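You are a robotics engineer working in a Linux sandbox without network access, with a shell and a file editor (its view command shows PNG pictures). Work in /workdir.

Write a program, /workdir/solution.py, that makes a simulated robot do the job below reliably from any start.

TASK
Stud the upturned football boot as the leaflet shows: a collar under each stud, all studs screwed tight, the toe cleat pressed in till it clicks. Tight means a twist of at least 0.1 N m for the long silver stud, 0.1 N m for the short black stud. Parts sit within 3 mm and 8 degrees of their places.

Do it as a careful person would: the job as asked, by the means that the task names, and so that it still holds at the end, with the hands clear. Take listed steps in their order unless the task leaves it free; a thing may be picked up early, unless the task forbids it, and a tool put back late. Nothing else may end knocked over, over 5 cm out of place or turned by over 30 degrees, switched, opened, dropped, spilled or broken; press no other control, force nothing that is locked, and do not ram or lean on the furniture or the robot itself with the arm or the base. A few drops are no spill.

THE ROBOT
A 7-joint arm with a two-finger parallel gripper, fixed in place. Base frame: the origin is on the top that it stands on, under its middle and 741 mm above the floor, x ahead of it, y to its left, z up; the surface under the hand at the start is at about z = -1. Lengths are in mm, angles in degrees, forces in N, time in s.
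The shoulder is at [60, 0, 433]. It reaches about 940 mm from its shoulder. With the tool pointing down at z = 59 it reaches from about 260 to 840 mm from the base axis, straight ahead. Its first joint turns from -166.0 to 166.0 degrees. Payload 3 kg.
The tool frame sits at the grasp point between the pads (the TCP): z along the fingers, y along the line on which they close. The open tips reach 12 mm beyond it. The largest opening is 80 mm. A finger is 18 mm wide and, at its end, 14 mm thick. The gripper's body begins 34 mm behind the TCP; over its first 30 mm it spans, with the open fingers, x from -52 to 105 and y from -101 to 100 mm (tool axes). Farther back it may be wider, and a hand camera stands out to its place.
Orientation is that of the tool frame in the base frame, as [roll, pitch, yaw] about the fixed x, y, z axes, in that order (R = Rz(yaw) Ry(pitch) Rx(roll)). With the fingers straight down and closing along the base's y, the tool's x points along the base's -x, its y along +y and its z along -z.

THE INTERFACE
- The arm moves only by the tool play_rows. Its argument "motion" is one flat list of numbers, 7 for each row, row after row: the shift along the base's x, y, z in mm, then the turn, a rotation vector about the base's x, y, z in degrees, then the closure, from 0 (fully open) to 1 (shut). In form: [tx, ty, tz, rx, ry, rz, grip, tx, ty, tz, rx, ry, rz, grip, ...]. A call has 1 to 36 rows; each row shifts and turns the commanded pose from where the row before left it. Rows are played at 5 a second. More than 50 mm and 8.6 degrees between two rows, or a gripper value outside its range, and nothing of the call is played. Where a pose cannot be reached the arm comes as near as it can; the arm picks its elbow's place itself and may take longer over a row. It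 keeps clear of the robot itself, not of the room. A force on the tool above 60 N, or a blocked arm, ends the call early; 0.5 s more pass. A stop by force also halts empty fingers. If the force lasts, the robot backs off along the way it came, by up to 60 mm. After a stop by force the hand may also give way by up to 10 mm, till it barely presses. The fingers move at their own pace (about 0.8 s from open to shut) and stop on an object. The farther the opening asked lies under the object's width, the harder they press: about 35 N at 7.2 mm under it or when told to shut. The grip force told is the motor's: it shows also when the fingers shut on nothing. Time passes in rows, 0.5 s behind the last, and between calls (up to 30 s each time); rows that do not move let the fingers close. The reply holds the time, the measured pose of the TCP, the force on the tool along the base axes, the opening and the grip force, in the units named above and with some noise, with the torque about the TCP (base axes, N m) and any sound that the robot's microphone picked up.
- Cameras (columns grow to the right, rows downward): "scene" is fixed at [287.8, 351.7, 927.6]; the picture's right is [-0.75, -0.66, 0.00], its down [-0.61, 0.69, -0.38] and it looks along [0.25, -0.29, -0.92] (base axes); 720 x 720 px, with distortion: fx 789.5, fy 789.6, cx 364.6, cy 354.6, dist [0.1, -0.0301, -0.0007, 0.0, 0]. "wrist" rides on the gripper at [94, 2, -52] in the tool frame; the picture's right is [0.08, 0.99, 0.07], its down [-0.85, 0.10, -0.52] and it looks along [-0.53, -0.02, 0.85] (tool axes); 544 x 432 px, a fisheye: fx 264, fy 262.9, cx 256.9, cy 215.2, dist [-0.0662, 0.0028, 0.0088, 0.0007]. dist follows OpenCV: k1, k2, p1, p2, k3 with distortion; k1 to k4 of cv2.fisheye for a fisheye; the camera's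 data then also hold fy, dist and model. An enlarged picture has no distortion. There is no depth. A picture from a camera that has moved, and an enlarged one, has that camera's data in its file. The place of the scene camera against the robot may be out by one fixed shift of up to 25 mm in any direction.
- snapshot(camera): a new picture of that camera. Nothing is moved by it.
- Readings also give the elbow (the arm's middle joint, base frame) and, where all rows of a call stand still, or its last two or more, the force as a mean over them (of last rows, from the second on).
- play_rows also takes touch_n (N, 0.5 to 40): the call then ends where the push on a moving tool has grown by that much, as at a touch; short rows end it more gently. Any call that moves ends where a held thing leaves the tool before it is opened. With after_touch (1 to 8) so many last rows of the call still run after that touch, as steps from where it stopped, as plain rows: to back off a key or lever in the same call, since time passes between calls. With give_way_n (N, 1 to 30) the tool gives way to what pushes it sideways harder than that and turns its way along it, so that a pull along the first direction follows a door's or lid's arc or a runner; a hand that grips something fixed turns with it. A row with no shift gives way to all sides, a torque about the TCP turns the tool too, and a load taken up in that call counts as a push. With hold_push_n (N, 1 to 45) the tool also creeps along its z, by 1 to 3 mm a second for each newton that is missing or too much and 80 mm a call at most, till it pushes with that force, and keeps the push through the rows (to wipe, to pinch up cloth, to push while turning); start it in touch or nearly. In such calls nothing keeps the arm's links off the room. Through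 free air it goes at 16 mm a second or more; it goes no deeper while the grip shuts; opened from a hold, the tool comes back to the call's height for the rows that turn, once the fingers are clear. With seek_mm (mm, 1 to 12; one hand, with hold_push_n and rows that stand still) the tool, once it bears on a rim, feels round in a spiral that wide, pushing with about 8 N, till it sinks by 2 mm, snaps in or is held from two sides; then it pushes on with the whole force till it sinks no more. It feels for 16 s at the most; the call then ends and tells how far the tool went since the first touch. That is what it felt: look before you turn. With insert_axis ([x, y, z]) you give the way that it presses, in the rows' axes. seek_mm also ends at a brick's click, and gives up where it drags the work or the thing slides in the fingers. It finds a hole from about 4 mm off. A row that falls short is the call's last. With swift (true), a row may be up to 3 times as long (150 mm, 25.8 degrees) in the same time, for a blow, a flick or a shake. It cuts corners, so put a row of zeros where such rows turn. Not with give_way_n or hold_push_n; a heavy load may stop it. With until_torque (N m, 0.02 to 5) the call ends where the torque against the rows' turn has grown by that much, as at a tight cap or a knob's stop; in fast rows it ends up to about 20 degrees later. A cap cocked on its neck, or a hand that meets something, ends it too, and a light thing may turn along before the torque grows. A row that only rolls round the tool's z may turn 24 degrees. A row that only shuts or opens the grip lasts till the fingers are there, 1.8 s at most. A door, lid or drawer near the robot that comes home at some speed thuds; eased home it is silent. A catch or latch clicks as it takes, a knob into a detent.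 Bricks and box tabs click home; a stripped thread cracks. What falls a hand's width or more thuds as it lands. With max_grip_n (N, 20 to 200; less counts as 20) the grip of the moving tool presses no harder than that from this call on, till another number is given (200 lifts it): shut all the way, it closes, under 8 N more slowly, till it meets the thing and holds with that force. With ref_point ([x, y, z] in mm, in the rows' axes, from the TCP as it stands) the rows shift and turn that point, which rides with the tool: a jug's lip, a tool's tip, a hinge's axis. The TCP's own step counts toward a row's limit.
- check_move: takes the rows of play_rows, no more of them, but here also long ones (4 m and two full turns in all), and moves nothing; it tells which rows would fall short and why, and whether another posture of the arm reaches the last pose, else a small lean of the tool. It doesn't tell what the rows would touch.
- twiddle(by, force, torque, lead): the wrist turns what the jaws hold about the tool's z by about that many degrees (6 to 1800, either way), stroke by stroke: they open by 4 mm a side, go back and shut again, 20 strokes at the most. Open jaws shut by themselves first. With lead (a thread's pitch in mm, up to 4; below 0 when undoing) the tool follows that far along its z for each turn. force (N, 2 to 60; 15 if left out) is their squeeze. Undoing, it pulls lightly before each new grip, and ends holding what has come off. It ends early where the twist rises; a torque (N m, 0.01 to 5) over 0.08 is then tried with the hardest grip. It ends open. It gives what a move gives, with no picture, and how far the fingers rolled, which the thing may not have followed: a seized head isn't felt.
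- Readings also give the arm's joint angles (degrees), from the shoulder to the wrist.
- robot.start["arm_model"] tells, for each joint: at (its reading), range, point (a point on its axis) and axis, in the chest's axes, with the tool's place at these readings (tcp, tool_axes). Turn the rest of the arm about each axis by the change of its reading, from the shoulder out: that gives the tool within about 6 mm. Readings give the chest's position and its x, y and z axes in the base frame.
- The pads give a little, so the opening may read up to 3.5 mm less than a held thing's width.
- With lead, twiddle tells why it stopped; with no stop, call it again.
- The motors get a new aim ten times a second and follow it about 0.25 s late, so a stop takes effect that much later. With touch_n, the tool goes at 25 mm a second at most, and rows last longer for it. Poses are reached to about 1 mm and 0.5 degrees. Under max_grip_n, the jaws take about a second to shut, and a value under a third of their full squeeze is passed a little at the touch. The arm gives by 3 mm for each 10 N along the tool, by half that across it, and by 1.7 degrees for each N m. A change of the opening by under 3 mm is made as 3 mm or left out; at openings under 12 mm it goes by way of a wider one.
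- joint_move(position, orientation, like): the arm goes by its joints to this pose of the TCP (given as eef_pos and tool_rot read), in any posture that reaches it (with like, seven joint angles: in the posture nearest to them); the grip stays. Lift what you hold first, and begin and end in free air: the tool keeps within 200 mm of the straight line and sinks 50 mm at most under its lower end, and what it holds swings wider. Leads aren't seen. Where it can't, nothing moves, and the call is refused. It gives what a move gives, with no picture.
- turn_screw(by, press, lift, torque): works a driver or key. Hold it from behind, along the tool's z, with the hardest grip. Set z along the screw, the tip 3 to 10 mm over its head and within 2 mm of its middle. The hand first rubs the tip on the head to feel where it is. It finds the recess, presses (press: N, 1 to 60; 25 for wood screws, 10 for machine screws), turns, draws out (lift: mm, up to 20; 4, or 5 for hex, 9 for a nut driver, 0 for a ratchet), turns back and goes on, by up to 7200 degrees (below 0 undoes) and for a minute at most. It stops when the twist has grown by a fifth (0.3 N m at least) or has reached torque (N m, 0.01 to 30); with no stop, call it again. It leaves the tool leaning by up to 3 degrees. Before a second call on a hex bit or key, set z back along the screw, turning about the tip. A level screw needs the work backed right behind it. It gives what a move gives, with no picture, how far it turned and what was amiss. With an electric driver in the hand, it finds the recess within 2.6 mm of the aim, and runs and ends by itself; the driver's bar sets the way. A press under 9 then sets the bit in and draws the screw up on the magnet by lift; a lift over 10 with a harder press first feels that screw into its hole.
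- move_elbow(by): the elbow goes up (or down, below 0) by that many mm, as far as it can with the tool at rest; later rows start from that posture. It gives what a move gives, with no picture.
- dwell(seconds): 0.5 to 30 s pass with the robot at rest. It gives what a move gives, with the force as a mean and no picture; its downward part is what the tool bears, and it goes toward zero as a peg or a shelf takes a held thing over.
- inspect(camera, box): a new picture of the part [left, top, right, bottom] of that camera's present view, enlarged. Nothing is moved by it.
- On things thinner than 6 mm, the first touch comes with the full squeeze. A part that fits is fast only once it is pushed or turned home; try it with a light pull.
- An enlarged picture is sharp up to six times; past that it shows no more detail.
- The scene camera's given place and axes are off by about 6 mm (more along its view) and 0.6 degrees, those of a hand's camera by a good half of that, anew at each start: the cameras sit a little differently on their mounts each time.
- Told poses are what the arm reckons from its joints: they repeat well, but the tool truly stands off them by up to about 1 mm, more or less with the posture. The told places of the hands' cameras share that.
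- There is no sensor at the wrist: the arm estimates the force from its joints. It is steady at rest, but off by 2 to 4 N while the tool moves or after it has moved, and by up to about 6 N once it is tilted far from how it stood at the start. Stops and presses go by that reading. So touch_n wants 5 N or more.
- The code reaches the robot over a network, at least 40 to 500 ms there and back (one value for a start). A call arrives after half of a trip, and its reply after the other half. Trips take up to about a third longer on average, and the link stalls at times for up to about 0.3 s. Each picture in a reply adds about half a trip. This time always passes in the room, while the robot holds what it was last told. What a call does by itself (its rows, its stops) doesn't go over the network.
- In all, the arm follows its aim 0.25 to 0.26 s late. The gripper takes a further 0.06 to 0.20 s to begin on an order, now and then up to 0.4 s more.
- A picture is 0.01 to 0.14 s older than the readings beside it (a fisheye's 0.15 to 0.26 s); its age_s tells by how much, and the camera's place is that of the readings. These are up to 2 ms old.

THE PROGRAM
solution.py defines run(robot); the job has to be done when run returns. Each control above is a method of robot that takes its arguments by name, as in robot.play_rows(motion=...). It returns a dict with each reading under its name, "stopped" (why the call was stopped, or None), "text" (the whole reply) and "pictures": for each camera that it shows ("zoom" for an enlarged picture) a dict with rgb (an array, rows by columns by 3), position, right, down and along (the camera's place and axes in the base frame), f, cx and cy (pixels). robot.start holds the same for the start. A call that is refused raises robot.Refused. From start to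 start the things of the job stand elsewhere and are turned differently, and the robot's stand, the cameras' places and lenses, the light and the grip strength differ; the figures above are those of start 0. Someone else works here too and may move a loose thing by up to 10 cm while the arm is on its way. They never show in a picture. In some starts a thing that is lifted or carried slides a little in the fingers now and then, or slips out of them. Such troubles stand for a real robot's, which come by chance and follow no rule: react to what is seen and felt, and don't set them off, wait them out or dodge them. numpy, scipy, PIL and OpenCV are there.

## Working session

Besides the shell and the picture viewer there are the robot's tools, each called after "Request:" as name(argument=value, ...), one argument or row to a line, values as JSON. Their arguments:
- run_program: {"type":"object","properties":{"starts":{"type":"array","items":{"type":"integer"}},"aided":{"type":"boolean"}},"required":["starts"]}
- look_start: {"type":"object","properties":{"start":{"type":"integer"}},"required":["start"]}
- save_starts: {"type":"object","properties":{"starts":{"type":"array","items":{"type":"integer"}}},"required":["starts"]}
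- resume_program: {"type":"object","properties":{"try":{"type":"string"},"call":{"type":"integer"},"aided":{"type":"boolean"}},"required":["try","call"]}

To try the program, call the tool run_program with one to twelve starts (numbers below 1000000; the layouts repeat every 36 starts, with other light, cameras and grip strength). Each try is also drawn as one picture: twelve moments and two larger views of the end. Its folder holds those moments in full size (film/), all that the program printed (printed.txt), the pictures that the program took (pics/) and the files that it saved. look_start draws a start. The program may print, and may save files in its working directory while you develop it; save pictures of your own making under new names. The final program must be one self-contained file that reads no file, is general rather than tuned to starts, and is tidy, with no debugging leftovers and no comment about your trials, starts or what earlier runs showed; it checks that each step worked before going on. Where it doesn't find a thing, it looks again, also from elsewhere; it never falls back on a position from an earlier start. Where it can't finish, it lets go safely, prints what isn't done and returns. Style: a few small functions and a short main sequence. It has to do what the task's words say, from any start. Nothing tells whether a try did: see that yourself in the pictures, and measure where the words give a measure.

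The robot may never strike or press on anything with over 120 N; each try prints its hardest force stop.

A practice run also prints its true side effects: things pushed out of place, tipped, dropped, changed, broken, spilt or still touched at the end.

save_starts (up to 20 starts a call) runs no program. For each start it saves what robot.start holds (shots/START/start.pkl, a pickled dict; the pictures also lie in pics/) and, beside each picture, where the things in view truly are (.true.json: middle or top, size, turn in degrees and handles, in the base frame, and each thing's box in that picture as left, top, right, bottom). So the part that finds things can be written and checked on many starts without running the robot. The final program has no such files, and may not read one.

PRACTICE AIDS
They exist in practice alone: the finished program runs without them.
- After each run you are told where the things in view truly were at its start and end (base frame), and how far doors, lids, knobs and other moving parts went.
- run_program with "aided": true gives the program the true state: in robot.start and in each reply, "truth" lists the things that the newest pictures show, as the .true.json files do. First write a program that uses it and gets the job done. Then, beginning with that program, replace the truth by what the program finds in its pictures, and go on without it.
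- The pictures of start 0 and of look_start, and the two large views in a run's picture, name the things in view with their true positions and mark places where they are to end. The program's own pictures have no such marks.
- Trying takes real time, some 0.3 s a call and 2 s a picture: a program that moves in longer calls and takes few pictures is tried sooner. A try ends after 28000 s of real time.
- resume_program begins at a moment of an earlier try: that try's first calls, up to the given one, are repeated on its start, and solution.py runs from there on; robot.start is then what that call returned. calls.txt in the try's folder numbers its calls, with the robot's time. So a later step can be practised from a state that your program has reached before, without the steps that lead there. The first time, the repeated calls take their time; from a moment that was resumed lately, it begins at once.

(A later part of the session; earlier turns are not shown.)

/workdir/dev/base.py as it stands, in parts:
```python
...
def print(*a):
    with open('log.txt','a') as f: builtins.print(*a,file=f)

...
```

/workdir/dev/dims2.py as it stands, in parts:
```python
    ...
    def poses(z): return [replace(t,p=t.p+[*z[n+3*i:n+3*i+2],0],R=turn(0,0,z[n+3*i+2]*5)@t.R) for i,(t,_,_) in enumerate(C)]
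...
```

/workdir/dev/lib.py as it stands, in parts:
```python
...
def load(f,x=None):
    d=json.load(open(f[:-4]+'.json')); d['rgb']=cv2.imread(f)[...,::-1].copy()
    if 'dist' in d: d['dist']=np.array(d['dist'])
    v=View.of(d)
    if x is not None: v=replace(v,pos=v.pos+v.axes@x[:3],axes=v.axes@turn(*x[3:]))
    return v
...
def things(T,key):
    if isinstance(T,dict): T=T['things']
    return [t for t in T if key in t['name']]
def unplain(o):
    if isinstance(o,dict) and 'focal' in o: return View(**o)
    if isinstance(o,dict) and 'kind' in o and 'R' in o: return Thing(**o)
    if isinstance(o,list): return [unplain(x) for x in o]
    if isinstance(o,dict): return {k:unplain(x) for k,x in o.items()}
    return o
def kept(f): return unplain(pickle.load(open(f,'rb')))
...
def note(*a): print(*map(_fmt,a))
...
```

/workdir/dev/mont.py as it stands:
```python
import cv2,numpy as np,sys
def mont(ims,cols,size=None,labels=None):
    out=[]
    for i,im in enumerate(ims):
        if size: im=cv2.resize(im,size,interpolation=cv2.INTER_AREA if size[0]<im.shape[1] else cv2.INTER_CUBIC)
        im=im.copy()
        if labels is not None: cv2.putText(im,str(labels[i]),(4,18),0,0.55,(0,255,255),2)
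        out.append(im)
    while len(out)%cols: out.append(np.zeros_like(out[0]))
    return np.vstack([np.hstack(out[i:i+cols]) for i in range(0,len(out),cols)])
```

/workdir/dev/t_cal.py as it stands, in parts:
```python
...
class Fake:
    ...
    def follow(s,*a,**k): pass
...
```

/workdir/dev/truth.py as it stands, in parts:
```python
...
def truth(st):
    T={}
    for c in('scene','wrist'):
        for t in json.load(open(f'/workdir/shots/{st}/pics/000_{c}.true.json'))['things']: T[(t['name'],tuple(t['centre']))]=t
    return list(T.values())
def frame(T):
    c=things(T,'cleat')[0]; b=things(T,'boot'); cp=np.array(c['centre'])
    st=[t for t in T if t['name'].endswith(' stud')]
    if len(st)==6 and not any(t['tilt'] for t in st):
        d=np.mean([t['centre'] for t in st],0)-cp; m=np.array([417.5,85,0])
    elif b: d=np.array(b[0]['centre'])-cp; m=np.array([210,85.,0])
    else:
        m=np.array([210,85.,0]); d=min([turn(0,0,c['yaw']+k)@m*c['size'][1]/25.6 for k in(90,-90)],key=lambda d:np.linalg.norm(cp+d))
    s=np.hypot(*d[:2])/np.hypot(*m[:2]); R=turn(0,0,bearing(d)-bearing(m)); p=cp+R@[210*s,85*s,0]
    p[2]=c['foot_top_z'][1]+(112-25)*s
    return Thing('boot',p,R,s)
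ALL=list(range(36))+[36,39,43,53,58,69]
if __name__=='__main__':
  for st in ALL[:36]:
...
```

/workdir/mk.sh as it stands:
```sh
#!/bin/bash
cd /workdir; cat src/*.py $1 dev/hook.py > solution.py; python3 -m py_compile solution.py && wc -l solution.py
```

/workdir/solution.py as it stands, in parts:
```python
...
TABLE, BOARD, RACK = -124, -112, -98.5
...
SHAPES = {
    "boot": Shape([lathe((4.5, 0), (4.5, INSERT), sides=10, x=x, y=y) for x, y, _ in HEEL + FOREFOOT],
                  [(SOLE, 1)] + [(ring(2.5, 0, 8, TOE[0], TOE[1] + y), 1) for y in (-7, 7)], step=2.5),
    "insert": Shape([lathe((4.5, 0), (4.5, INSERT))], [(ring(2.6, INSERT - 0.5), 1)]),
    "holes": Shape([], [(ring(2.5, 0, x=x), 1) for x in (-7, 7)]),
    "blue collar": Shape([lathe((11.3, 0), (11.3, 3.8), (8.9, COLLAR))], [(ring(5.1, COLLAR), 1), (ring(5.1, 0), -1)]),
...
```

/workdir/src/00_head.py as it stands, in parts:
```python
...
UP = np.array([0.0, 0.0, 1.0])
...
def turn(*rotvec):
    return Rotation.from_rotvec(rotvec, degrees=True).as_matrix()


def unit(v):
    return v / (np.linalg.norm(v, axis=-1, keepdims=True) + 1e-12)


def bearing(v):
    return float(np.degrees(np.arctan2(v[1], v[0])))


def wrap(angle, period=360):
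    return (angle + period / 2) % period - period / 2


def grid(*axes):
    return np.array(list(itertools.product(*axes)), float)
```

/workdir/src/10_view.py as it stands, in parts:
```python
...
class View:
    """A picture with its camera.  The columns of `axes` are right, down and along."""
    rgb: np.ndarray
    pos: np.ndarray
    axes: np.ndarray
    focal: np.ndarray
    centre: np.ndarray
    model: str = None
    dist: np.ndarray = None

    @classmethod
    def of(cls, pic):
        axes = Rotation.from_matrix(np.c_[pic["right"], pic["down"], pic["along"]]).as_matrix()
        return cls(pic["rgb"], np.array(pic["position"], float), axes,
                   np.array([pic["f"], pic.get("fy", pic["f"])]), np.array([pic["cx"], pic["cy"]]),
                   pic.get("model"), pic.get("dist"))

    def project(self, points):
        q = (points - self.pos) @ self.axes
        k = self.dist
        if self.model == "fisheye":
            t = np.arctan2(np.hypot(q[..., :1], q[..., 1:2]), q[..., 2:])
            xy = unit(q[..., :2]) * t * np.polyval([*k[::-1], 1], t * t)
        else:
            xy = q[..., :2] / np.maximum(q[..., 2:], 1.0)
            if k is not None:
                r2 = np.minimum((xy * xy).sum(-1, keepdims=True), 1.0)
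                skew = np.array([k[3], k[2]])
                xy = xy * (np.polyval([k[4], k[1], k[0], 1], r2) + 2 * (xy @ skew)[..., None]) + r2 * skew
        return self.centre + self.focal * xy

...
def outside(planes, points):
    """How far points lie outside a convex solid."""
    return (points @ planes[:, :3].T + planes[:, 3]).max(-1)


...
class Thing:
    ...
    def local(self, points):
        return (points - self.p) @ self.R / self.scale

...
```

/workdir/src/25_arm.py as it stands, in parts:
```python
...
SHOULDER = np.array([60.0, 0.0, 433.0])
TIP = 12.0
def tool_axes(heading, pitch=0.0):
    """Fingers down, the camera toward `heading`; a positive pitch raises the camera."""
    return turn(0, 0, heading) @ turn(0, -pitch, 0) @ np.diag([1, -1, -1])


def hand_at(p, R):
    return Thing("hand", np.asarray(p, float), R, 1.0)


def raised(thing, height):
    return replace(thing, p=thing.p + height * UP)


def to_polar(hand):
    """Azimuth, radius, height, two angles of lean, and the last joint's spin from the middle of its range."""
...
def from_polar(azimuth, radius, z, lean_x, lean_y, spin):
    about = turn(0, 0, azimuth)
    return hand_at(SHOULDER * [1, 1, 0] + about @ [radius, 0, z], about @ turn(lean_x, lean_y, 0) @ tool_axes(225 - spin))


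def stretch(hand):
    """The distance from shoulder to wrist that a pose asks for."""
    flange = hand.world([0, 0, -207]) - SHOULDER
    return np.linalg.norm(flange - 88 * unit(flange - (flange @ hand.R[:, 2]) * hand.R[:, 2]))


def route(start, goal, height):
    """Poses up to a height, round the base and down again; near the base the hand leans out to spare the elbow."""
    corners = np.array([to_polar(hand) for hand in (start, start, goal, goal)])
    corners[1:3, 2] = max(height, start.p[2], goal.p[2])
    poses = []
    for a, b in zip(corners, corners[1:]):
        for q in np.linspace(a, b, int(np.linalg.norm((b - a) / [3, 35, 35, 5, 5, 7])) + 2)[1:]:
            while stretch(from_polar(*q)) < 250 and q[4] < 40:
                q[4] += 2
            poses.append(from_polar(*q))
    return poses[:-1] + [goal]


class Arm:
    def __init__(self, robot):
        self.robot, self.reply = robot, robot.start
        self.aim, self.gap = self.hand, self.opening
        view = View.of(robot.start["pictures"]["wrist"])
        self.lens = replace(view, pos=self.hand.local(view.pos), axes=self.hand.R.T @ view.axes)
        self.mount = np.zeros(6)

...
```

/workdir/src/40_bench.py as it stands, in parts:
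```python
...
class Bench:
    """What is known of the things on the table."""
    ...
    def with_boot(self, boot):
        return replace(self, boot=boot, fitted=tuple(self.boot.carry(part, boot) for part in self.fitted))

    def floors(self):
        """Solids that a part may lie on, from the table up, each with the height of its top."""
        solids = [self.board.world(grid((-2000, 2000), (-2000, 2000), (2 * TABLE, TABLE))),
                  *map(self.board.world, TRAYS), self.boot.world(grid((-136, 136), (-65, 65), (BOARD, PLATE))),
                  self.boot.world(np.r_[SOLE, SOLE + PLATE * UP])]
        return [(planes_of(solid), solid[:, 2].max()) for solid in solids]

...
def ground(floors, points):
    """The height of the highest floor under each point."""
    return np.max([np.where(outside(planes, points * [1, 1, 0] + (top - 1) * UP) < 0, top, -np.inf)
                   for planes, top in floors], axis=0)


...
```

```bash
cd /workdir && python3 - <<'E'
import re
s=open('src/10_view.py').read()
a=s.index("        k = self.dist\n"); b=s.index("        return self.centre + self.focal * xy")
s=s[:a]+'''        if self.fisheye is None:
            return self.centre + self.focal * q[..., :2] / np.maximum(q[..., 2:], 1.0)
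        t = np.arctan2(np.hypot(q[..., :1], q[..., 1:2]), q[..., 2:])
'''+s[b:].replace("self.focal * xy","self.focal * unit(q[..., :2]) * t * np.polyval([*self.fisheye[::-1], 1], t * t)",1)
s=s.replace("    model: str = None\n    dist: np.ndarray = None\n","    fisheye: np.ndarray = None\n")
s=s.replace('''np.array([pic["cx"], pic["cy"]]),
                   pic.get("model"), pic.get("dist"))''','''np.array([pic["cx"], pic["cy"]]), pic.get("dist"))''')
open('src/10_view.py','w').write(s)
s=open('dev/lib.py').read()
s=s.replace("return View(**o)","return View(o['rgb'],o['pos'],o['axes'],o['focal'],o['centre'],o.get('fisheye',o.get('dist')))")
open('dev/lib.py','w').write(s)
s=open('src/25_arm.py').read()
a=s.index("def stretch"); b=s.index("def route")
s=s[:a]+'''def wrist(hand):
    flange = hand.world([0, 0, -207])
    return flange + hand.R[:, :2] @ unit(hand.local(SHOULDER)[:2]) * 88


def stretch(hand):
    return np.linalg.norm(wrist(hand) - SHOULDER)


'''+s[b:]
s=s.replace("[3, 35, 35, 5, 5, 7])) + 2)[1:]:","[3, 35, 35, 5, 5, 7]) + 1.9)):")
s=s.replace("    return poses[:-1] + [goal]\n","    return poses + [goal]\n")
open('src/25_arm.py','w').write(s)
E
cat > src/50_room.py <<'E'


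# ---------------------------------------------------------------- room for the hand

def wires(corners, step):
    """Points along all the lines between some corners."""
    return np.vstack([np.linspace(a, b, int(np.linalg.norm(b - a) / step) + 2)
                      for a, b in itertools.combinations(corners, 2)])


FINGER = np.array([(x, y, z) for x in (-9, 9) for y, z in ((0, TIP), (14, TIP), (0, -34), (28, -34))])
FINGER_SKIN = wires(FINGER, 5)
PALM = [np.r_[grid((-22, 22), (-102, 102), [-34]), grid((-32, 32), (-102, 102), (-55, -103))],
        grid((-52, -30), (-16, 16), (-75, -34)), grid((-25, 25), (-95, 0), (-158, -103))]


def both_fingers(points, gap):
    return [(points + [0, gap / 2, 0]) * [1, side, 1] for side in (1, -1)]


def body_skin(lens):
    """Points on the gripper's body and camera, and on the camera's line of sight to the fingers."""
    camera = lens.pos + grid((-17, 17), (-14, 14), (-30, 0)) @ lens.axes.T
    return np.vstack([wires(corners, 10) for corners in (*PALM, camera, np.outer([0.3, 1], lens.pos))])


def distance(obstacles, points):
    return min(outside(planes, points).min() for planes in obstacles)


def body_room(arm, hand, obstacles):
    links = np.r_[hand.world(np.outer([-150, -200, -250], UP)), np.linspace(wrist(hand), SHOULDER, 12)[:3]]
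    return min(distance(obstacles, hand.world(arm.skin)), distance(obstacles, links) - 65)


def finger_room(hand, gap, obstacles):
    return distance(obstacles, hand.world(both_fingers(FINGER_SKIN, gap)))


def in_reach(hand):
    return abs(to_polar(hand)[5]) < 150 and all(228 < stretch(raised(hand, dz)) < 700 for dz in (0, 30))


# ---------------------------------------------------------------- choosing a grasp

GRIPS = {"collar": (3.8, 22.6), "stud": (6.0, 16.0), "cleat": (8.0, 12.2)}
PAD = grid(np.arange(-7, 7.1, 0.5), [0], np.arange(3, TIP, 0.1))


def family(part):
    return part.kind.split()[-1]


def jaw_gap(part):
    return GRIPS[family(part)][1] * part.scale + 8


def slant(part, hand):
    """The pitch that the hand needs to hold this part upright."""
    axis = part.R[:, 2] @ hand.R
    return bearing([-axis[2], axis[0]])


def fit_to_place(part, hand):
    return -23 < slant(part, hand) < 46


def hand_on(part, R, level):
    """The hand, with axes R, whose pads take a part most surely, and how slight that hold is."""
    contact = part.world(GRIPS[family(part)][0] * UP)
    corners = contact + (np.array([[[-9, 0, TIP]], [[9, 0, TIP]]]) - PAD) @ R.T
    free = corners[..., 2] - level
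    if fit_to_place(part, hand_at(contact, R)):
        free = np.minimum(free, part.local(corners)[..., 2])
    slight = 1 / (TIP - PAD[:, 2]) + 2 / (9 - abs(PAD[:, 0])) + 100 * np.maximum(0.8 - free.min(0), 0)
    return hand_at(contact - R @ PAD[slight.argmin()], R), slight.min()


def grasp_headings(part, bench):
    """Headings at which the jaws may close on a part, each with a cost."""
    if part.kind == "cleat" and abs(part.R[2, 1]) < 0.3:
        return [(bearing(part.R[:, 1]) + side, 0) for side in (90, -90)]
    if 8 < part.tilt < 172:
        return [(bearing(part.R[:, 2]) + side + off, abs(off) / 20) for side, off in grid((0, 180), (-8, 0, 8))]
    headings = bearing(bench.boot.R[:, 0]) + np.arange(0, 360, 7.5)
    return zip(headings, (family(part) == "stud") * abs(wrap(headings - bearing(part.R[:, 0]), 60)) / 40)


def foot(part):
    """The height of the lowest point of a part's body."""
    corners = SHAPES[part.kind].corners
    return part.world(corners[corners[:, 2] >= 0])[:, 2].min()


def plan_grasp(arm, bench, part):
    """The best hand pose for taking a part, or None where there is no room."""
    obstacles, options = bench.obstacles(part.middle), []
    for (heading, cost), pitch in itertools.product(grasp_headings(part, bench), range(-20, 41, 5)):
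        hand, slight = hand_on(part, tool_axes(heading, pitch), foot(part))
        awkward = 0 if fit_to_place(part, hand) else 2 + abs(wrap(slant(part, hand) - 30)) / 60
        if in_reach(hand):
            options.append((cost + slight + awkward + abs(pitch) / 100 + abs(to_polar(hand)[5]) / 1000, hand))
    lowest, choice = np.inf, None
    for cost, hand in sorted(options, key=lambda option: option[0]):
        if cost < lowest and finger_room(hand, jaw_gap(part), obstacles) > 0.3:
            room = body_room(arm, hand, obstacles)
            cost += max(0, 15 - room) / 15 + 0.4 * (finger_room(hand, jaw_gap(part) + 6, obstacles) < 0.3)
            if room > 4 and cost < lowest:
                lowest, choice = cost, hand
    return choice
E
sed -i 's/        self.mount = np.zeros(6)/        self.mount, self.skin = np.zeros(6), body_skin(self.lens)/' src/25_arm.py
cat > dev/t_plan.py <<'E'
from truth import *
import time
class Rb: pass
def world(st):
    T=truth(st); B=frame(T); r=Rb(); r.start=pickle.load(open(f'/workdir/shots/{st}/start.pkl','rb')); arm=Arm(r)
    if st==7: B=kept('/workdir/runs/013_start7/survey.pkl')['boot']
    l=things(T,'leaflet'); yaw=bearing(B.R[:,0])
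    if l:
        l=l[0]; R=turn(0,0,yaw+wrap(l['yaw']-yaw,90)); L=Thing('leaflet',np.r_[l['centre'][:2],l['foot_top_z'][0]]-R@[0,96.5,0],R,1.)
    else: L=Thing('leaflet',B.world([0,0,TABLE])+B.R@[0,165,0],B.R,1.)
    bench=Bench(B,B,L,None); P=[]
    for t in T:
        if t['name'].endswith(('stud','collar','cleat')):
            w=t['name'].split(); kind='cleat' if w[-1]=='cleat' else (w[0] if w[-1]=='collar' else w[1])+' '+w[-1]
            c=np.array(t['centre']); c[2]=ground(bench.floors(),c[None])[0]
            P.append(Thing(kind,c,turn(0,0,t['yaw']+90*(kind=='cleat')),B.scale))
    bench.loose=tuple(P); return arm,bench
def desc(arm,bench,p,h):
    return f"h{wrap(bearing(h.R[:,0])-bearing(bench.boot.R[:,0])):.0f} p{slant(p,h):.0f} r{body_room(arm,h,bench.obstacles(p.middle)):.0f}"
def one(st):
    arm,bench=world(st); out=[]; t0=time.time()
    for p in bench.loose:
        h=plan_grasp(arm,bench,p); loc=((p.p-bench.boot.p)@bench.boot.R)[:2].round().astype(int)
        if h is None:
            o=f"{p.kind[:3]}{loc} NONE"
            for d in(-20,20,-35,35,-50,50,-65,65):
                b=bench.with_boot(replace(bench.boot,p=bench.boot.p+bench.boot.R[:,1]*d)); h=plan_grasp(arm,b,p)
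                if h: o+=f" push{d} "+desc(arm,b,p,h); break
            out.append(o)
        elif abs(slant(p,h))>1 or body_room(arm,h,bench.obstacles(p.middle))<10: out.append(f"{p.kind[:3]}{loc} "+desc(arm,bench,p,h))
    return f"{st} n{len(bench.loose)} {time.time()-t0:.0f}s: "+'; '.join(out)
if __name__=='__main__':
    from multiprocessing import Pool
    print('\n'.join(Pool(2).map(one,range(36))))
E
cd dev && OMP_NUM_THREADS=1 python3 t_plan.py
```

```text
0 n13 10s: ora[-101  140] NONE push-20 h-105 p-5 r9; ora[-340    0] h22 p-5 r27; ora[-61 119] NONE push-20 h-128 p0 r6; bla[173   0] h15 p-15 r7; bla[173  43] h60 p-10 r16; bla[216 -43] h-60 p10 r13; bla[173 -43] h-60 p0 r6; cle[-197  -80] h91 p5 r15
1 n13 10s: ora[-183   77] h-180 p-5 r16; ora[-344   -9] h0 p-10 r10; ora[-103   96] NONE push-20 h135 p0 r11; sil[244   0] h-135 p-10 r16; sil[245  49] h0 p15 r12; bla[196   0] NONE push-20 h-8 p-5 r7; bla[196 -48] h-68 p-10 r14; bla[195  48] h30 p0 r5; bla[245 -49] h-157 p-5 r16
2 n13 8s: ora[-133  116] h-112 p5 r9; ora[-187  -43] h172 p-10 r14; ora[-344    1] h8 p-15 r14; sil[191 -48] h-142 p25 r6; bla[191   0] h38 p-15 r12; bla[190  48] h30 p-5 r17; bla[238 -48] h-60 p10 r15; cle[-217  -88] h93 p5 r19
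3 n13 10s: blu[-109   87] NONE push-20 h135 p-5 r17; ora[ 43 104] NONE push-20 h112 p0 r5; ora[-244  145] h-98 p-20 r7; sil[180  45] h30 p-5 r13; bla[181   0] h0 p-10 r6; bla[180 -45] h-60 p-10 r16; bla[225  45] h-120 p-5 r14
4 n11 7s: ora[-179   -4] h142 p-20 r10; sil[183   0] h15 p-15 r11; sil[182 -46] h-142 p30 r7; bla[182  46] h22 p-5 r14; bla[229 -45] h-45 p10 r12; bla[228   0] h-8 p5 r17
5 n13 8s: blu[-208   -6] h-38 p5 r14; ora[-120   94] h128 p-5 r6; ora[-255   -9] h38 p-10 r17; ora[-76 152] NONE push-20 h-90 p-5 r8; bla[190   0] h-15 p-15 r10; bla[190 -47] h-30 p-10 r17; bla[190  47] h38 p-5 r17; cle[-217  -88] NONE push35 h-86 p20 r5
6 n13 13s: ora[ -8 112] NONE push-20 h-75 p25 r8; ora[-84 111] NONE push-20 h128 p5 r10; ora[-194    1] h-142 p-10 r9; sil[245  49] h-22 p10 r21; bla[196   0] h-38 p-10 r11; bla[197  49] h30 p-5 r16; bla[196 -49] h-45 p-10 r16
7 n13 26s: blu[ 38 133] NONE push-35 h-112 p0 r4; ora[-108   98] NONE push-20 h128 p0 r12; ora[-160  160] NONE; sil[303  38] NONE; sil[220  -5] h-150 p40 r7; bla[236  36] h-105 p15 r18; bla[223  68] h60 p-5 r23; bla[294 -13] h-165 p40 r10; bla[268  59] h-90 p10 r23
8 n13 7s: sil[225   0] h-30 p5 r19; bla[179   0] h45 p-15 r10; bla[180  45] h45 p-5 r14; bla[225 -45] h-45 p10 r8; bla[179 -45] h-142 p25 r5; cle[-205  -83] h90 p5 r19
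9 n13 18s: blu[-109  151] h-105 p-10 r11; ora[-401  -31] NONE; ora[65 93] h45 p-20 r5; sil[174 -43] h-60 p-10 r14; bla[174   0] h0 p-10 r5; bla[174  44] h-8 p-10 r12; bla[217  44] h-105 p5 r15; cle[-198  -80] h-90 p-5 r16
10 n13 16s: blu[-11  99] NONE push-20 h112 p0 r6; ora[-185   -8] h142 p-15 r14; ora[-124  113] h-105 p0 r7; sil[225   0] h-23 p5 r11; sil[180 -45] NONE push-20 h-135 p25 r4; bla[180   0] h45 p-15 r12; bla[180  45] h15 p-5 r13; bla[225 -45] h-60 p15 r7; cle[-205  -83] h92 p5 r15
11 n13 16s: ora[-184  -36] h60 p5 r6; ora[-371   -5] NONE push50 h150 p40 r8; ora[-150  137] h-90 p-5 r7; sil[174  43] h45 p-10 r16; sil[174   0] h45 p-15 r11; bla[174 -43] NONE push20 h-45 p5 r5; bla[217   1] h-30 p5 r8; bla[217 -43] h-60 p15 r5; bla[217  44] h15 p5 r21; cle[-198  -80] h90 p5 r16
12 n13 23s: ora[-73 119] NONE push-20 h-120 p0 r6; sil[227  45] h-8 p10 r17; sil[182 -45] NONE push35 h75 p40 r11; bla[182   0] h-128 p25 r7; bla[182  45] h30 p-5 r14; bla[227 -45] NONE push20 h15 p20 r8; bla[227   0] h-105 p25 r8; cle[-207  -84] h92 p5 r16
13 n13 9s: blu[-285   70] h15 p-5 r15; blu[-152  -14] h-22 p40 r4; ora[-66 138] NONE push-20 h98 p20 r5; ora[-207  -38] h68 p5 r16; ora[-184   60] h8 p5 r21; sil[174  44] h22 p-5 r11; bla[174   0] h15 p-20 r9; bla[217   0] h-30 p5 r15; bla[218 -43] h-60 p10 r13; bla[174 -43] h-30 p0 r4; cle[-198  -80] h90 p5 r17
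14 n13 11s: blu[-102  143] NONE push-35 h-105 p-15 r9; ora[-293  -39] h38 p-10 r9; ora[-54 138] NONE push-35 h-90 p-5 r6; sil[174  43] h-8 p-10 r14; sil[174 -43] h15 p-10 r14; bla[174   0] h-45 p-20 r11; cle[-197  -80] h-90 p-5 r17
15 n13 8s: ora[-72 103] NONE push-20 h128 p0 r11; ora[-342  -20] h128 p20 r18; sil[181 -45] h8 p-10 r12; bla[181   0] h0 p-10 r6; bla[181  45] h60 p-10 r19; bla[226 -45] h-8 p5 r21
16 n13 14s: ora[-50  92] NONE push-20 h120 p0 r8; ora[25 93] NONE push-35 h120 p0 r10; sil[172  43] h30 p-10 r16; sil[173   0] h8 p-15 r8; bla[172 -43] h-68 p-15 r16; cle[-196  -79] h-90 p-5 r17
17 n13 32s: blu[ 22 117] NONE push-35 h128 p10 r5; blu[-221  140] NONE; ora[-175  -39] h165 p-15 r8; sil[190   0] h-128 p20 r11; sil[237 -47] h-105 p30 r4; bla[237   0] h-113 p20 r17; bla[190  48] h30 p-5 r16; bla[190 -47] NONE push-65 h-113 p30 r5; bla[237  48] h-105 p5 r18
18 n12 6s: blu[-270   51] h-15 p-10 r16; ora[-247  119] NONE push-65 h-68 p-20 r7; ora[-322  -19] h142 p20 r12; ora[-158   77] h128 p-10 r13; sil[190   0] h-38 p-15 r15; bla[190 -47] h-60 p-10 r19; bla[190  48] h8 p-5 r14
19 n13 11s: blu[-162  150] NONE push-50 h-90 p-15 r5; ora[-195   15] h135 p-10 r16; sil[190  47] h38 p-5 r17; bla[190   0] h22 p-15 r12; bla[190 -47] h30 p-20 r8; bla[237 -47] h-60 p10 r11
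20 n13 32s: blu[-294   84] NONE; ora[-179   24] h120 p-20 r10; ora[ 88 105] NONE push-20 h45 p0 r6; ora[-30 102] NONE push-20 h120 p0 r5; sil[237   0] h-142 p35 r15; sil[236  47] h8 p5 r16; bla[190   0] h-128 p20 r13; bla[189  47] h38 p-5 r17; bla[237 -47] h-105 p30 r4; bla[190 -47] NONE push-65 h-112 p25 r8
21 n13 19s: ora[-21 143] NONE push-20 h-105 p-5 r5; ora[-361  -17] h-8 p-5 r26; ora[-229  159] h98 p5 r8; sil[175  44] h60 p-10 r17; sil[174   0] h52 p-20 r10; bla[175 -43] NONE push-50 h-120 p30 r4; bla[218   0] h-38 p10 r4; bla[219 -44] h-120 p40 r7; bla[218  43] h75 p-10 r24; cle[-199  -80] h89 p5 r19
22 n13 29s: blu[-194  -34] h-158 p-10 r15; blu[-12 129] NONE push-35 h-112 p0 r5; ora[-71 117] NONE push-20 h128 p10 r4; ora[-127  131] h-105 p0 r8; sil[192   1] NONE; sil[240  48] NONE; bla[240   0] NONE; bla[193 -48] h98 p35 r13; bla[241 -48] h-158 p-20 r6; bla[193  48] NONE push-50 h-172 p-15 r6
23 n13 12s: blu[106  96] h52 p-5 r6; ora[-287   88] h-8 p-15 r8; ora[-341    6] NONE push50 h142 p40 r5; ora[-25  95] NONE push-20 h-68 p30 r8; sil[175   0] h38 p-20 r10; sil[175 -43] h-30 p0 r4; bla[175  44] h30 p-10 r16; bla[218   0] h-30 p5 r16; bla[218 -44] h-15 p5 r8; cle[-199  -81] h90 p5 r16
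24 n13 5s: blu[-106  119] h-112 p0 r7; ora[-202  135] h-90 p-5 r9; sil[172 -43] h15 p-10 r14; sil[172  43] h38 p-10 r18; bla[171   0] h0 p-20 r10; bla[214 -43] h0 p5 r18; cle[-195  -79] h88 p5 r19
25 n13 16s: blu[-183   27] h120 p-20 r11; ora[-76 111] NONE push-20 h128 p5 r6; ora[-120  142] NONE; sil[192  48] h60 p-5 r16; bla[193   0] h-30 p-10 r11; bla[240 -48] h-45 p10 r17; bla[193 -48] h22 p-5 r5
26 n13 11s: blu[-182   71] h-82 p5 r16; blu[-177  -12] h142 p-20 r6; ora[-341  -29] h-97 p40 r6; ora[-53 105] NONE push-20 h120 p5 r6; sil[188 -47] h-68 p-15 r19; sil[188  46] h0 p-5 r13; bla[188   0] h-135 p10 r9
27 n12 9s: ora[-107  118] h-112 p15 r4; ora[-162   64] h135 p-15 r14; sil[226   0] h-30 p5 r19; sil[181 -45] h-150 p25 r5; bla[181   0] h45 p-15 r13; bla[180  45] h30 p-5 r13; bla[226 -45] h-38 p10 r10; cle[-206  -83] h90 p5 r19
28 n13 7s: blu[-44 141] NONE push-35 h-83 p-5 r7; ora[-202  140] h-98 p-5 r10; sil[177   0] h-128 p20 r11; bla[176  44] h30 p-10 r15; bla[176 -44] h-60 p-10 r14; cle[-201  -81] h-90 p-5 r18
29 n13 9s: blu[-121  111] h-112 p10 r4; blu[-189   46] h120 p-10 r13; ora[-169   90] h135 p-5 r13; sil[198  49] h38 p-5 r20; bla[198   0] h0 p-10 r11; bla[247 -49] h-142 p30 r17; bla[197 -49] h-150 p25 r10
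30 n12 10s: blu[-227  141] NONE; ora[-348  -15] h135 p20 r14; ora[-128  126] h-112 p0 r6; sil[240 -48] h128 p-10 r14; sil[192   0] h45 p-15 r15; bla[192 -48] h-142 p30 r6; bla[192  48] h0 p-5 r15; bla[240   0] h22 p5 r16
31 n13 24s: blu[-163   14] h-45 p40 r4; ora[ 21 143] NONE push-35 h-90 p0 r5; ora[-342  -17] h30 p-5 r26; ora[-119   89] h120 p-10 r6; sil[182  45] h15 p-5 r13; sil[228 -45] NONE push20 h-68 p20 r4; bla[183   0] h53 p-20 r11; bla[228   0] h142 p-10 r12; bla[182 -46] NONE push-50 h-120 p25 r6; bla[228  46] h-15 p5 r22; cle[-208  -84] h95 p10 r17
32 n13 7s: blu[-281  112] NONE; ora[ 80 100] NONE push-20 h52 p-5 r14; sil[247 -49] h120 p-5 r16; sil[198  49] h30 p-5 r16; bla[198   0] h45 p-10 r12; bla[198 -49] h-38 p-5 r10
33 n13 12s: ora[ 96 126] NONE push-20 h-68 p0 r7; ora[-109  106] NONE push-20 h128 p5 r10; ora[-370   -1] h-82 p10 r4; sil[205 -48] h-60 p-5 r17; bla[206   2] h0 p-5 r14; bla[255   1] h-7 p10 r22; bla[267 -29] NONE; bla[255  50] h-135 p-20 r9; cle[-220  -89] h-86 p-5 r18
34 n13 8s: blu[-268  128] NONE push-65 h120 p25 r13; ora[  9 139] NONE push-35 h-90 p0 r7; sil[219 -44] h8 p5 r20; sil[176 -44] h-60 p-10 r14; bla[176   0] h38 p-20 r11; bla[175  44] h22 p-10 r13; cle[-200  -81] h90 p5 r18
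35 n13 12s: blu[-246   48] h-52 p-5 r17; blu[-29 120] NONE push-20 h-90 p20 r6; ora[-103  122] NONE push-20 h-120 p-5 r9; ora[-243   92] h-52 p-10 r15; sil[186 -46] h-38 p-10 r14; sil[186   0] h0 p-10 r8; bla[185  46] h45 p-5 r15
```

```bash
cd /workdir && sed -i 's/range(-20, 41, 5)/range(-25, 56, 5)/; s/< 150 and all(228 < stretch(raised(hand, dz)) < 700/< 158 and all(225 < stretch(raised(hand, dz)) < 706/; s/return -23 < slant(part, hand) < 46/return -28 < slant(part, hand) < 48/' src/50_room.py && python3 - <<'E'
s=open('dev/t_plan.py').read()
a=s.index("def one"); b=s.index("if __name__")
s=s[:a]+'''def one(st):
    arm,bench=world(st); out=[]; t0=time.time()
    for p in bench.loose:
        h=plan_grasp(arm,bench,p); loc=((p.p-bench.boot.p)@bench.boot.R)[:2].round().astype(int)
        if h is None:
            az,r=to_polar(p)[:2]
            o=f"{p.kind[:3]}{loc}"
            for d in sorted(grid((-45,-20,0,20),(-55,-40,-20,0,20,40),[0]),key=np.linalg.norm)[1:]:
                b=bench.with_boot(replace(bench.boot,p=bench.boot.p+bench.boot.R@d)); h=plan_grasp(arm,b,p)
                if h: o+=f" {d[:2].astype(int)} "+desc(arm,b,p,h); break
            else: o+=f" NONE r{r:.0f} az{wrap(az-bearing(bench.boot.R[:,0])):.0f} leaf{bench.leaflet.local(p.p)[:2].round()}"
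            if h is None or np.linalg.norm(d)>21: out.append(o)
    return f"{st} {time.time()-t0:.0f}s: "+'; '.join(out) if out else ''
'''+s[b:].replace("'\\n'.join(Pool(2).map(one,range(36)))","'\\n'.join(filter(None,Pool(2).map(one,[int(a) for a in sys.argv[1:]] or range(36),1)))")
open('dev/t_plan.py','w').write(s)
E
cd dev && OMP_NUM_THREADS=1 timeout 570 python3 t_plan.py
```

```text
7 79s: blu[ 38 133] [  0 -40] h-105 p0 r7; ora[-160  160] NONE r579 az140 leaf[-160.   -5.]; sil[303  38] NONE r255 az85 leaf[ 303. -127.]
9 40s: ora[-401  -31] NONE r252 az77 leaf[-380. -218.]
14 20s: ora[-54 138] [  0 -40] h-90 p-5 r6
16 27s: ora[25 93] [-20 -20] h52 p-5 r5
17 82s: blu[ 22 117] [  0 -40] h60 p15 r10; blu[-221  140] NONE r680 az149 leaf[-221.  -25.]; bla[190 -47] [-20  40] h0 p15 r4
19 27s: blu[-162  150] [  0 -55] h-90 p-15 r5
20 69s: blu[-294   84] NONE r732 az156 leaf[-212. -103.]; bla[190 -47] [-20  40] h105 p-10 r5
22 79s: blu[-12 129] [  0 -40] h-112 p0 r8; sil[192   1] [-20 -40] h38 p5 r5; sil[240  48] NONE r845 az25 leaf[ 240. -117.]; bla[240   0] [-45  40] h-135 p-25 r6; bla[193  48] [-20 -40] h180 p-15 r14
23 21s: ora[-341    6] [ 0 40] h135 p40 r6
25 35s: ora[-120  142] NONE r658 az145 leaf[-120.  -23.]
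28 14s: blu[-44 141] [  0 -40] h-90 p-5 r10
30 21s: blu[-227  141] NONE r743 az150 leaf[-244.  -10.]
31 51s: ora[ 21 143] [  0 -40] h-82 p-5 r8; bla[182 -46] [ 0 40] h68 p50 r8
32 17s: blu[-281  112] [-20 -55] h-8 p-25 r5
33 24s: bla[267 -29] NONE r790 az17 leaf[ 267. -194.]
34 20s: blu[-268  128] [  0 -40] h128 p20 r4; ora[  9 139] [  0 -40] h-90 p-5 r12
```

```bash
cd /workdir && cat > dev/x2.py <<'E'


def run(robot):
    arm = Arm(robot)
    def go(*q): arm.follow(route(arm.aim, from_polar(*q),0),rest=2)
    go(0,400,330,0,0,45); go(0,400,330,0,0,-135); go(0,450,330,0,0,0)
    arm.reply=robot.move_elbow(by=300); arm.follow([arm.aim])
    go(0,400,330,0,0,-150); go(0,500,300,0,0,-100)
    arm.reply=robot.move_elbow(by=300); arm.follow([arm.aim])
    go(0,500,300,0,0,150);go(0,400,300,0,0,150);go(0,500,300,0,0,-150)
    q=arm.reply['joint angles']
    arm.reply=robot.joint_move(position=arm.reply['eef_pos'],orientation=arm.reply['tool_rot'],like=[0,q[1],0,q[3],0,q[5],q[6]]); arm.follow([arm.aim])
    for m in ([0,0,-10,0,0,0,0],[0,0,-10,0,0,0,0,600,0,0,0,0,0,0],[0,0,0,0,0,40,0],[-330,0,0,0,0,0,0]):
        note(robot.check_move(motion=m))
    go(0,500,300,0,0,45)
    for k in range(12):
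        arm.follow([replace(arm.aim,p=arm.aim.p+[0,.3*(k<6)-.3*(k>=6),-2])])
    for k in range(8):
        arm.follow([replace(arm.aim,p=arm.aim.p+[.3*(k<4)-.3*(k>=4),0,0])])
    note(arm.aim)
E
./mk.sh dev/x2.py
```

```text
781 solution.py
```

Request:
run_program(
  starts=[0],
)

```text
start 0: the program ran to its end; ended at 88 s after 41 calls; force stops 0; side effects: none; picture: runs/014_start0/film.png
truly, at the start (base frame, mm): blue stud collar middle [757.0, 194.0, 14.0], turned 177.0 degrees; blue stud collar middle [691.0, 240.0, 14.0], turned 78.0 degrees; orange stud collar middle [676.0, 78.0, 3.0], turned 18.0 degrees; orange stud collar middle [710.0, 191.0, 14.0], turned -79.0 degrees; orange stud collar middle [740.0, 348.0, 3.0], turned -144.0 degrees; orange stud collar middle [633.0, 64.0, 14.0], turned -32.0 degrees; long silver stud middle [356.0, -55.0, 28.0], turned -57.0 degrees; long silver stud middle [388.0, -85.0, 28.0], turned -166.0 degrees; short black stud middle [386.0, -24.0, 26.0], turned -116.0 degrees; short black stud middle [417.0, -53.0, 26.0], turned -133.0 degrees; short black stud middle [325.0, -25.0, 26.0], turned 106.0 degrees; short black stud middle [355.0, 6.0, 26.0], turned 47.0 degrees; white toe cleat middle [583.0, 299.0, 24.0], turned 47.0 degrees; football boot stand middle [505.0, 102.0, 66.0], turned -133.0 degrees; studding board middle [505.0, 102.0, 11.0], turned -133.0 degrees; studding leaflet middle [691.0, -96.0, 132.0], turned -133.0 degrees
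truly, at the end (base frame, mm): blue stud collar middle [757.0, 194.0, 14.0], turned 177.0 degrees; blue stud collar middle [691.0, 240.0, 14.0], turned 78.0 degrees; orange stud collar middle [676.0, 78.0, 3.0], turned 18.0 degrees; orange stud collar middle [710.0, 191.0, 14.0], turned -79.0 degrees; orange stud collar middle [740.0, 348.0, 3.0], turned -144.0 degrees; orange stud collar middle [633.0, 64.0, 14.0], turned -32.0 degrees; long silver stud middle [356.0, -55.0, 28.0], turned -57.0 degrees; long silver stud middle [388.0, -85.0, 28.0], turned -166.0 degrees; short black stud middle [386.0, -24.0, 26.0], turned -116.0 degrees; short black stud middle [417.0, -53.0, 26.0], turned -133.0 degrees; short black stud middle [325.0, -25.0, 26.0], turned 106.0 degrees; short black stud middle [355.0, 6.0, 26.0], turned 47.0 degrees; white toe cleat middle [583.0, 299.0, 24.0], turned 47.0 degrees; football boot stand middle [505.0, 102.0, 66.0], turned -133.0 degrees; studding leaflet middle [691.0, -96.0, 132.0], turned -133.0 degrees; studding board middle [505.0, 102.0, 11.0], turned -133.0 degrees
```

```bash
cd /workdir && cat $(ls -d runs/* | tail -1)/log.txt | cut -c1-900
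```

```text
  #1 play11  t 2.90 [459.5,0.2,329.7] [179.9,0.0,179.8] F [-0.8,-0.2,2.0] Tz -0.05 o 80.10 q [3,-17,-4,153,-1,43,1] mean force: [-0.6, -0.22, 1.67]
  #2 play32  t 10.10 [459.5,0.1,329.8] [-180.0,-0.3,-0.1] F [-1.5,-0.2,-0.1] Tz -0.08 o 80.10 q [29,-19,-30,153,-14,44,-170] mean force: [-1.57, -0.17, -0.09]
  #3 play26  t 16.10 [509.9,-0.1,329.6] [-180.0,-0.1,-134.9] F [-1.4,-0.5,-0.2] Tz -0.02 o 80.10 q [14,-8,-14,144,-3,44,-43] mean force: [-1.33, -0.5, -0.19]
  #4 move0 {'by': 300} t 17.20 [509.9,-0.1,329.6] [-180.0,-0.1,-134.9] F [-1.4,-0.5,-0.3] Tz -0.02 o 80.10 q [14,-8,-14,144,-3,44,-43] out of reach, approached as far as the arm can: row 1
  #5 play1  t 18.20 [509.9,-0.1,329.6] [-180.0,-0.1,-134.9] F [-1.3,-0.5,-0.1] Tz -0.02 o 80.10 q [14,-8,-14,144,-3,44,-43] mean force: [-1.36, -0.45, -0.2]
  #6 play28  t 24.60 [459.2,0.6,330.1] [179.9,-0.2,14.7] F [-1.2,-0.8,0.5] Tz -0.08 o 80.10 q [31,-20,-32,153,-15,44,-184] mean force: [-1.25, -0.77, 0.58]
  #7 play15  t 28.40 [559.3,-0.2,299.9] [-179.8,0.0,-34.8] F [-0.2,-0.6,0.3] Tz -0.02 o 80.10 q [30,3,-30,136,3,41,-147] mean force: [-0.16, -0.54, 0.04]
  #8 move0 {'by': 300} t 29.50 [559.3,-0.2,299.9] [-179.8,0.0,-34.8] F [-0.2,-0.6,0.4] Tz -0.02 o 80.10 q [30,3,-30,136,3,41,-147] out of reach, approached as far as the arm can: row 1
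  #9 play1  t 30.50 [559.3,-0.2,299.9] [-179.8,0.0,-34.8] F [-0.1,-0.5,0.3] Tz -0.01 o 80.10 q [30,3,-30,136,3,41,-147] mean force: [-0.21, -0.51, 0.37]
  #10 play36  t 38.50 [559.6,0.3,299.8] [-179.8,0.1,89.1] F [0.0,0.2,1.2] Tz -0.09 o 80.10 q [33,4,-33,136,3,41,89]
  #11 play6  t 40.50 [559.6,0.3,299.7] [-179.8,0.1,75.1] F [-1.5,0.6,2.0] Tz 0.12 o 80.10 q [33,4,-33,136,3,41,103] mean force: [-1.37, 0.59, 2.07]
  #12 play9  t 43.10 [459.6,-0.1,300.3] [-179.8,0.1,75.1] F [-0.3,0.0,0.2] Tz -0.06 o 80.10 q [29,-15,-31,154,-12,39,114] mean force: [-0.51, -0.02, 0.31]
  #13 play36  t 51.10 [537.7,0.7,300.1] [179.9,0.0,-47.2] F [0.4,-1.4,0.1] Tz 0.00 o 80.10 q [62,-1,-62,140,-1,40,-132]
  #14 play13  t 54.50 [558.4,-0.2,300.0] [-179.9,-0.1,15.1] F [-0.4,-0.7,1.8] Tz -0.01 o 80.10 q [61,6,-61,136,8,41,-201] mean force: [-0.56, -0.72, 1.74]
  #15 join0 {'position': [558.4, -0.2, 300.0], 'orientation': [-179.9, -0.1, 15.1], 'like': [0, 5.7, 0, 136.5, 0, 40.9, -200.8]} t 57.20 [558.6,-0.6,299.7] [179.9,0.0,15.1] F [-0.6,0.7,0.5] Tz -0.15 o 80.10 q [13,3,-13,137,1,41,-196]
  #16 play1  t 58.20 [558.5,-0.6,299.5] [179.9,0.0,15.1] F [-0.6,0.6,0.6] Tz -0.15 o 80.10 q [13,3,-13,137,1,40,-196] mean force: [-0.62, 0.64, 0.59]
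  #17 check_move every row is in reach
{'stopped': None, 'text': 'every row is in reach', 'every row is in reach': '', 'pictures': {}}
  #18 check_move would fall short: row 2 (row 2: the arm is stretched; short by 294.0 mm and 0.0 degrees; no clear posture reaches the last pose from here)
{'stopped': None, 'text': 'would fall short: row 2 (row 2: the arm is stretched; short by 294.0 mm and 0.0 degrees; no clear posture reaches the last pose from here)', 'would fall short': 'row 2 (row 2: the arm is stretched; short by 294.0 mm and 0.0 degrees; no clear posture reaches the last pose from here)', 'pictures': {}}
  #19 check_move every row is in reach
{'stopped': None, 'text': 'every row is in reach', 'every row is in reach': '', 'pictures': {}}
  #20 check_move would fall short: row 1 (row 1: the arm would meet the robot's body; short by 88.0 mm and 0.0 degrees; no clear posture reaches the last pose from here; it does with the tool turned by [4.0, -14.0, 0.0] degrees about the base axes)
{'stopped': None, 'text': "would fall short: row 1 (row 1: the arm would meet the robot's body; short by 88.0 mm and 0.0 degrees; no clear posture reaches the last pose from here; it does with the tool turned by [4.0, -14.0, 0.0] degrees about the base axes)", 'would fall short': "row 1 (row 1: the arm would meet the robot's body; short by 88.0 mm and 0.0 degrees; no clear posture reaches the last pose from here; it does with the tool turned by [4.0, -14.0, 0.0] degrees about the base axes)", 'pictures': {}}
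  #21 play34  t 67.00 [558.4,-0.6,299.7] [-179.9,0.0,-179.7] F [1.1,-0.1,1.6] Tz 0.00 o 80.10 q [16,3,-16,137,1,41,-1] mean force: [1.02, -0.07, 1.73]
  #22 play1  t 68.00 [558.5,-0.4,297.5] [-179.9,0.0,-179.7] F [0.6,-0.3,1.0] Tz 0.02 o 80.10 q [16,3,-16,137,1,40,-1]
  #23 play1  t 69.00 [558.6,0.4,296.0] [-179.9,-0.1,-179.7] F [-0.5,-0.7,1.6] Tz 0.01 o 80.10 q [16,3,-16,137,1,40,-1]
  #24 play1  t 70.00 [559.1,0.3,294.0] [-179.9,0.0,-179.7] F [-0.5,-0.6,1.9] Tz -0.04 o 80.10 q [16,4,-16,137,2,40,-1]
  #25 play1  t 71.00 [558.2,1.3,292.0] [-179.9,0.0,-179.7] F [-0.4,-0.5,1.2] Tz 0.12 o 80.10 q [16,4,-16,137,2,40,-1]
  #26 play1  t 72.00 [558.0,1.2,290.0] [-179.9,0.0,-179.7] F [0.1,-0.7,1.7] Tz -0.03 o 80.10 q [16,4,-16,137,2,39,-1]
  #27 play1  t 73.20 [558.3,1.3,287.9] [-179.9,0.0,-179.7] F [-0.7,-1.3,1.8] Tz -0.08 o 80.10 q [16,4,-16,137,2,39,-1]
  #28 play1  t 74.20 [558.3,1.2,285.9] [-179.9,0.0,-179.7] F [-1.1,-1.4,1.6] Tz -0.02 o 80.10 q [16,5,-16,137,2,39,-2]
  #29 play1  t 75.30 [558.3,1.3,283.9] [-179.9,0.0,-179.7] F [-0.4,-0.9,1.2] Tz -0.01 o 80.10 q [16,5,-16,137,2,38,-2]
  #30 play1  t 76.30 [558.3,1.2,281.7] [-179.9,0.0,-179.7] F [-0.7,-0.5,1.1] Tz 0.08 o 80.10 q [16,5,-16,137,2,38,-2]
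  #31 play1  t 77.30 [559.1,0.4,279.8] [-179.9,0.0,-179.7] F [-1.5,-1.0,1.7] Tz 0.04 o 80.10 q [16,5,-16,137,2,38,-2]
  #32 play1  t 78.30 [558.2,-0.3,277.8] [-179.9,0.0,-179.7] F [-1.4,-1.4,1.5] Tz -0.06 o 80.10 q [16,6,-16,137,2,37,-2]
  #33 play1  t 79.30 [558.1,-0.2,275.9] [-179.9,0.0,-179.7] F [-1.3,-1.2,1.3] Tz -0.07 o 80.10 q [16,6,-16,137,2,37,-2]
  #34 play1  t 80.30 [558.2,-0.2,276.0] [-179.9,0.0,-179.7] F [-1.4,-1.2,1.4] Tz -0.07 o 80.10 q [16,6,-16,137,2,37,-2]
  #35 play1  t 81.30 [558.8,0.1,276.0] [-179.9,0.0,-179.7] F [-1.5,-0.9,1.1] Tz -0.02 o 80.10 q [16,6,-16,137,2,37,-2]
  #36 play1  t 82.30 [558.7,-0.1,276.1] [-179.9,0.0,-179.7] F [-1.5,-0.8,1.2] Tz -0.02 o 80.10 q [16,6,-16,137,2,37,-2]
  #37 play1  t 83.30 [559.8,-0.3,276.1] [-179.9,0.0,-179.7] F [-1.8,-1.7,1.2] Tz 0.01 o 80.10 q [16,6,-16,137,3,37,-2]
  #38 play1  t 84.30 [559.8,-0.2,276.2] [-179.9,0.0,-179.7] F [-1.6,-1.6,1.3] Tz 0.02 o 80.10 q [16,6,-16,137,3,37,-2]
  #39 play1  t 85.30 [559.7,-0.3,276.2] [-179.9,0.0,-179.7] F [-1.4,-1.5,1.3] Tz 0.01 o 80.10 q [16,6,-16,137,3,37,-2]
  #40 play1  t 86.30 [559.3,-0.5,276.0] [-179.9,0.0,-179.7] F [-2.0,-1.4,1.1] Tz 0.06 o 80.10 q [16,6,-16,137,2,37,-2]
  #41 play1  t 87.30 [558.5,-0.4,275.8] [-179.9,0.0,-179.7] F [-1.1,-1.9,0.7] Tz 0.10 o 80.10 q [16,6,-16,137,2,37,-2]
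<hand [560.  -0. 276.] yaw 180.0 tilt 180.0 s 1.0000 sc 0.00>
real 57.66 cpu 0.50
```

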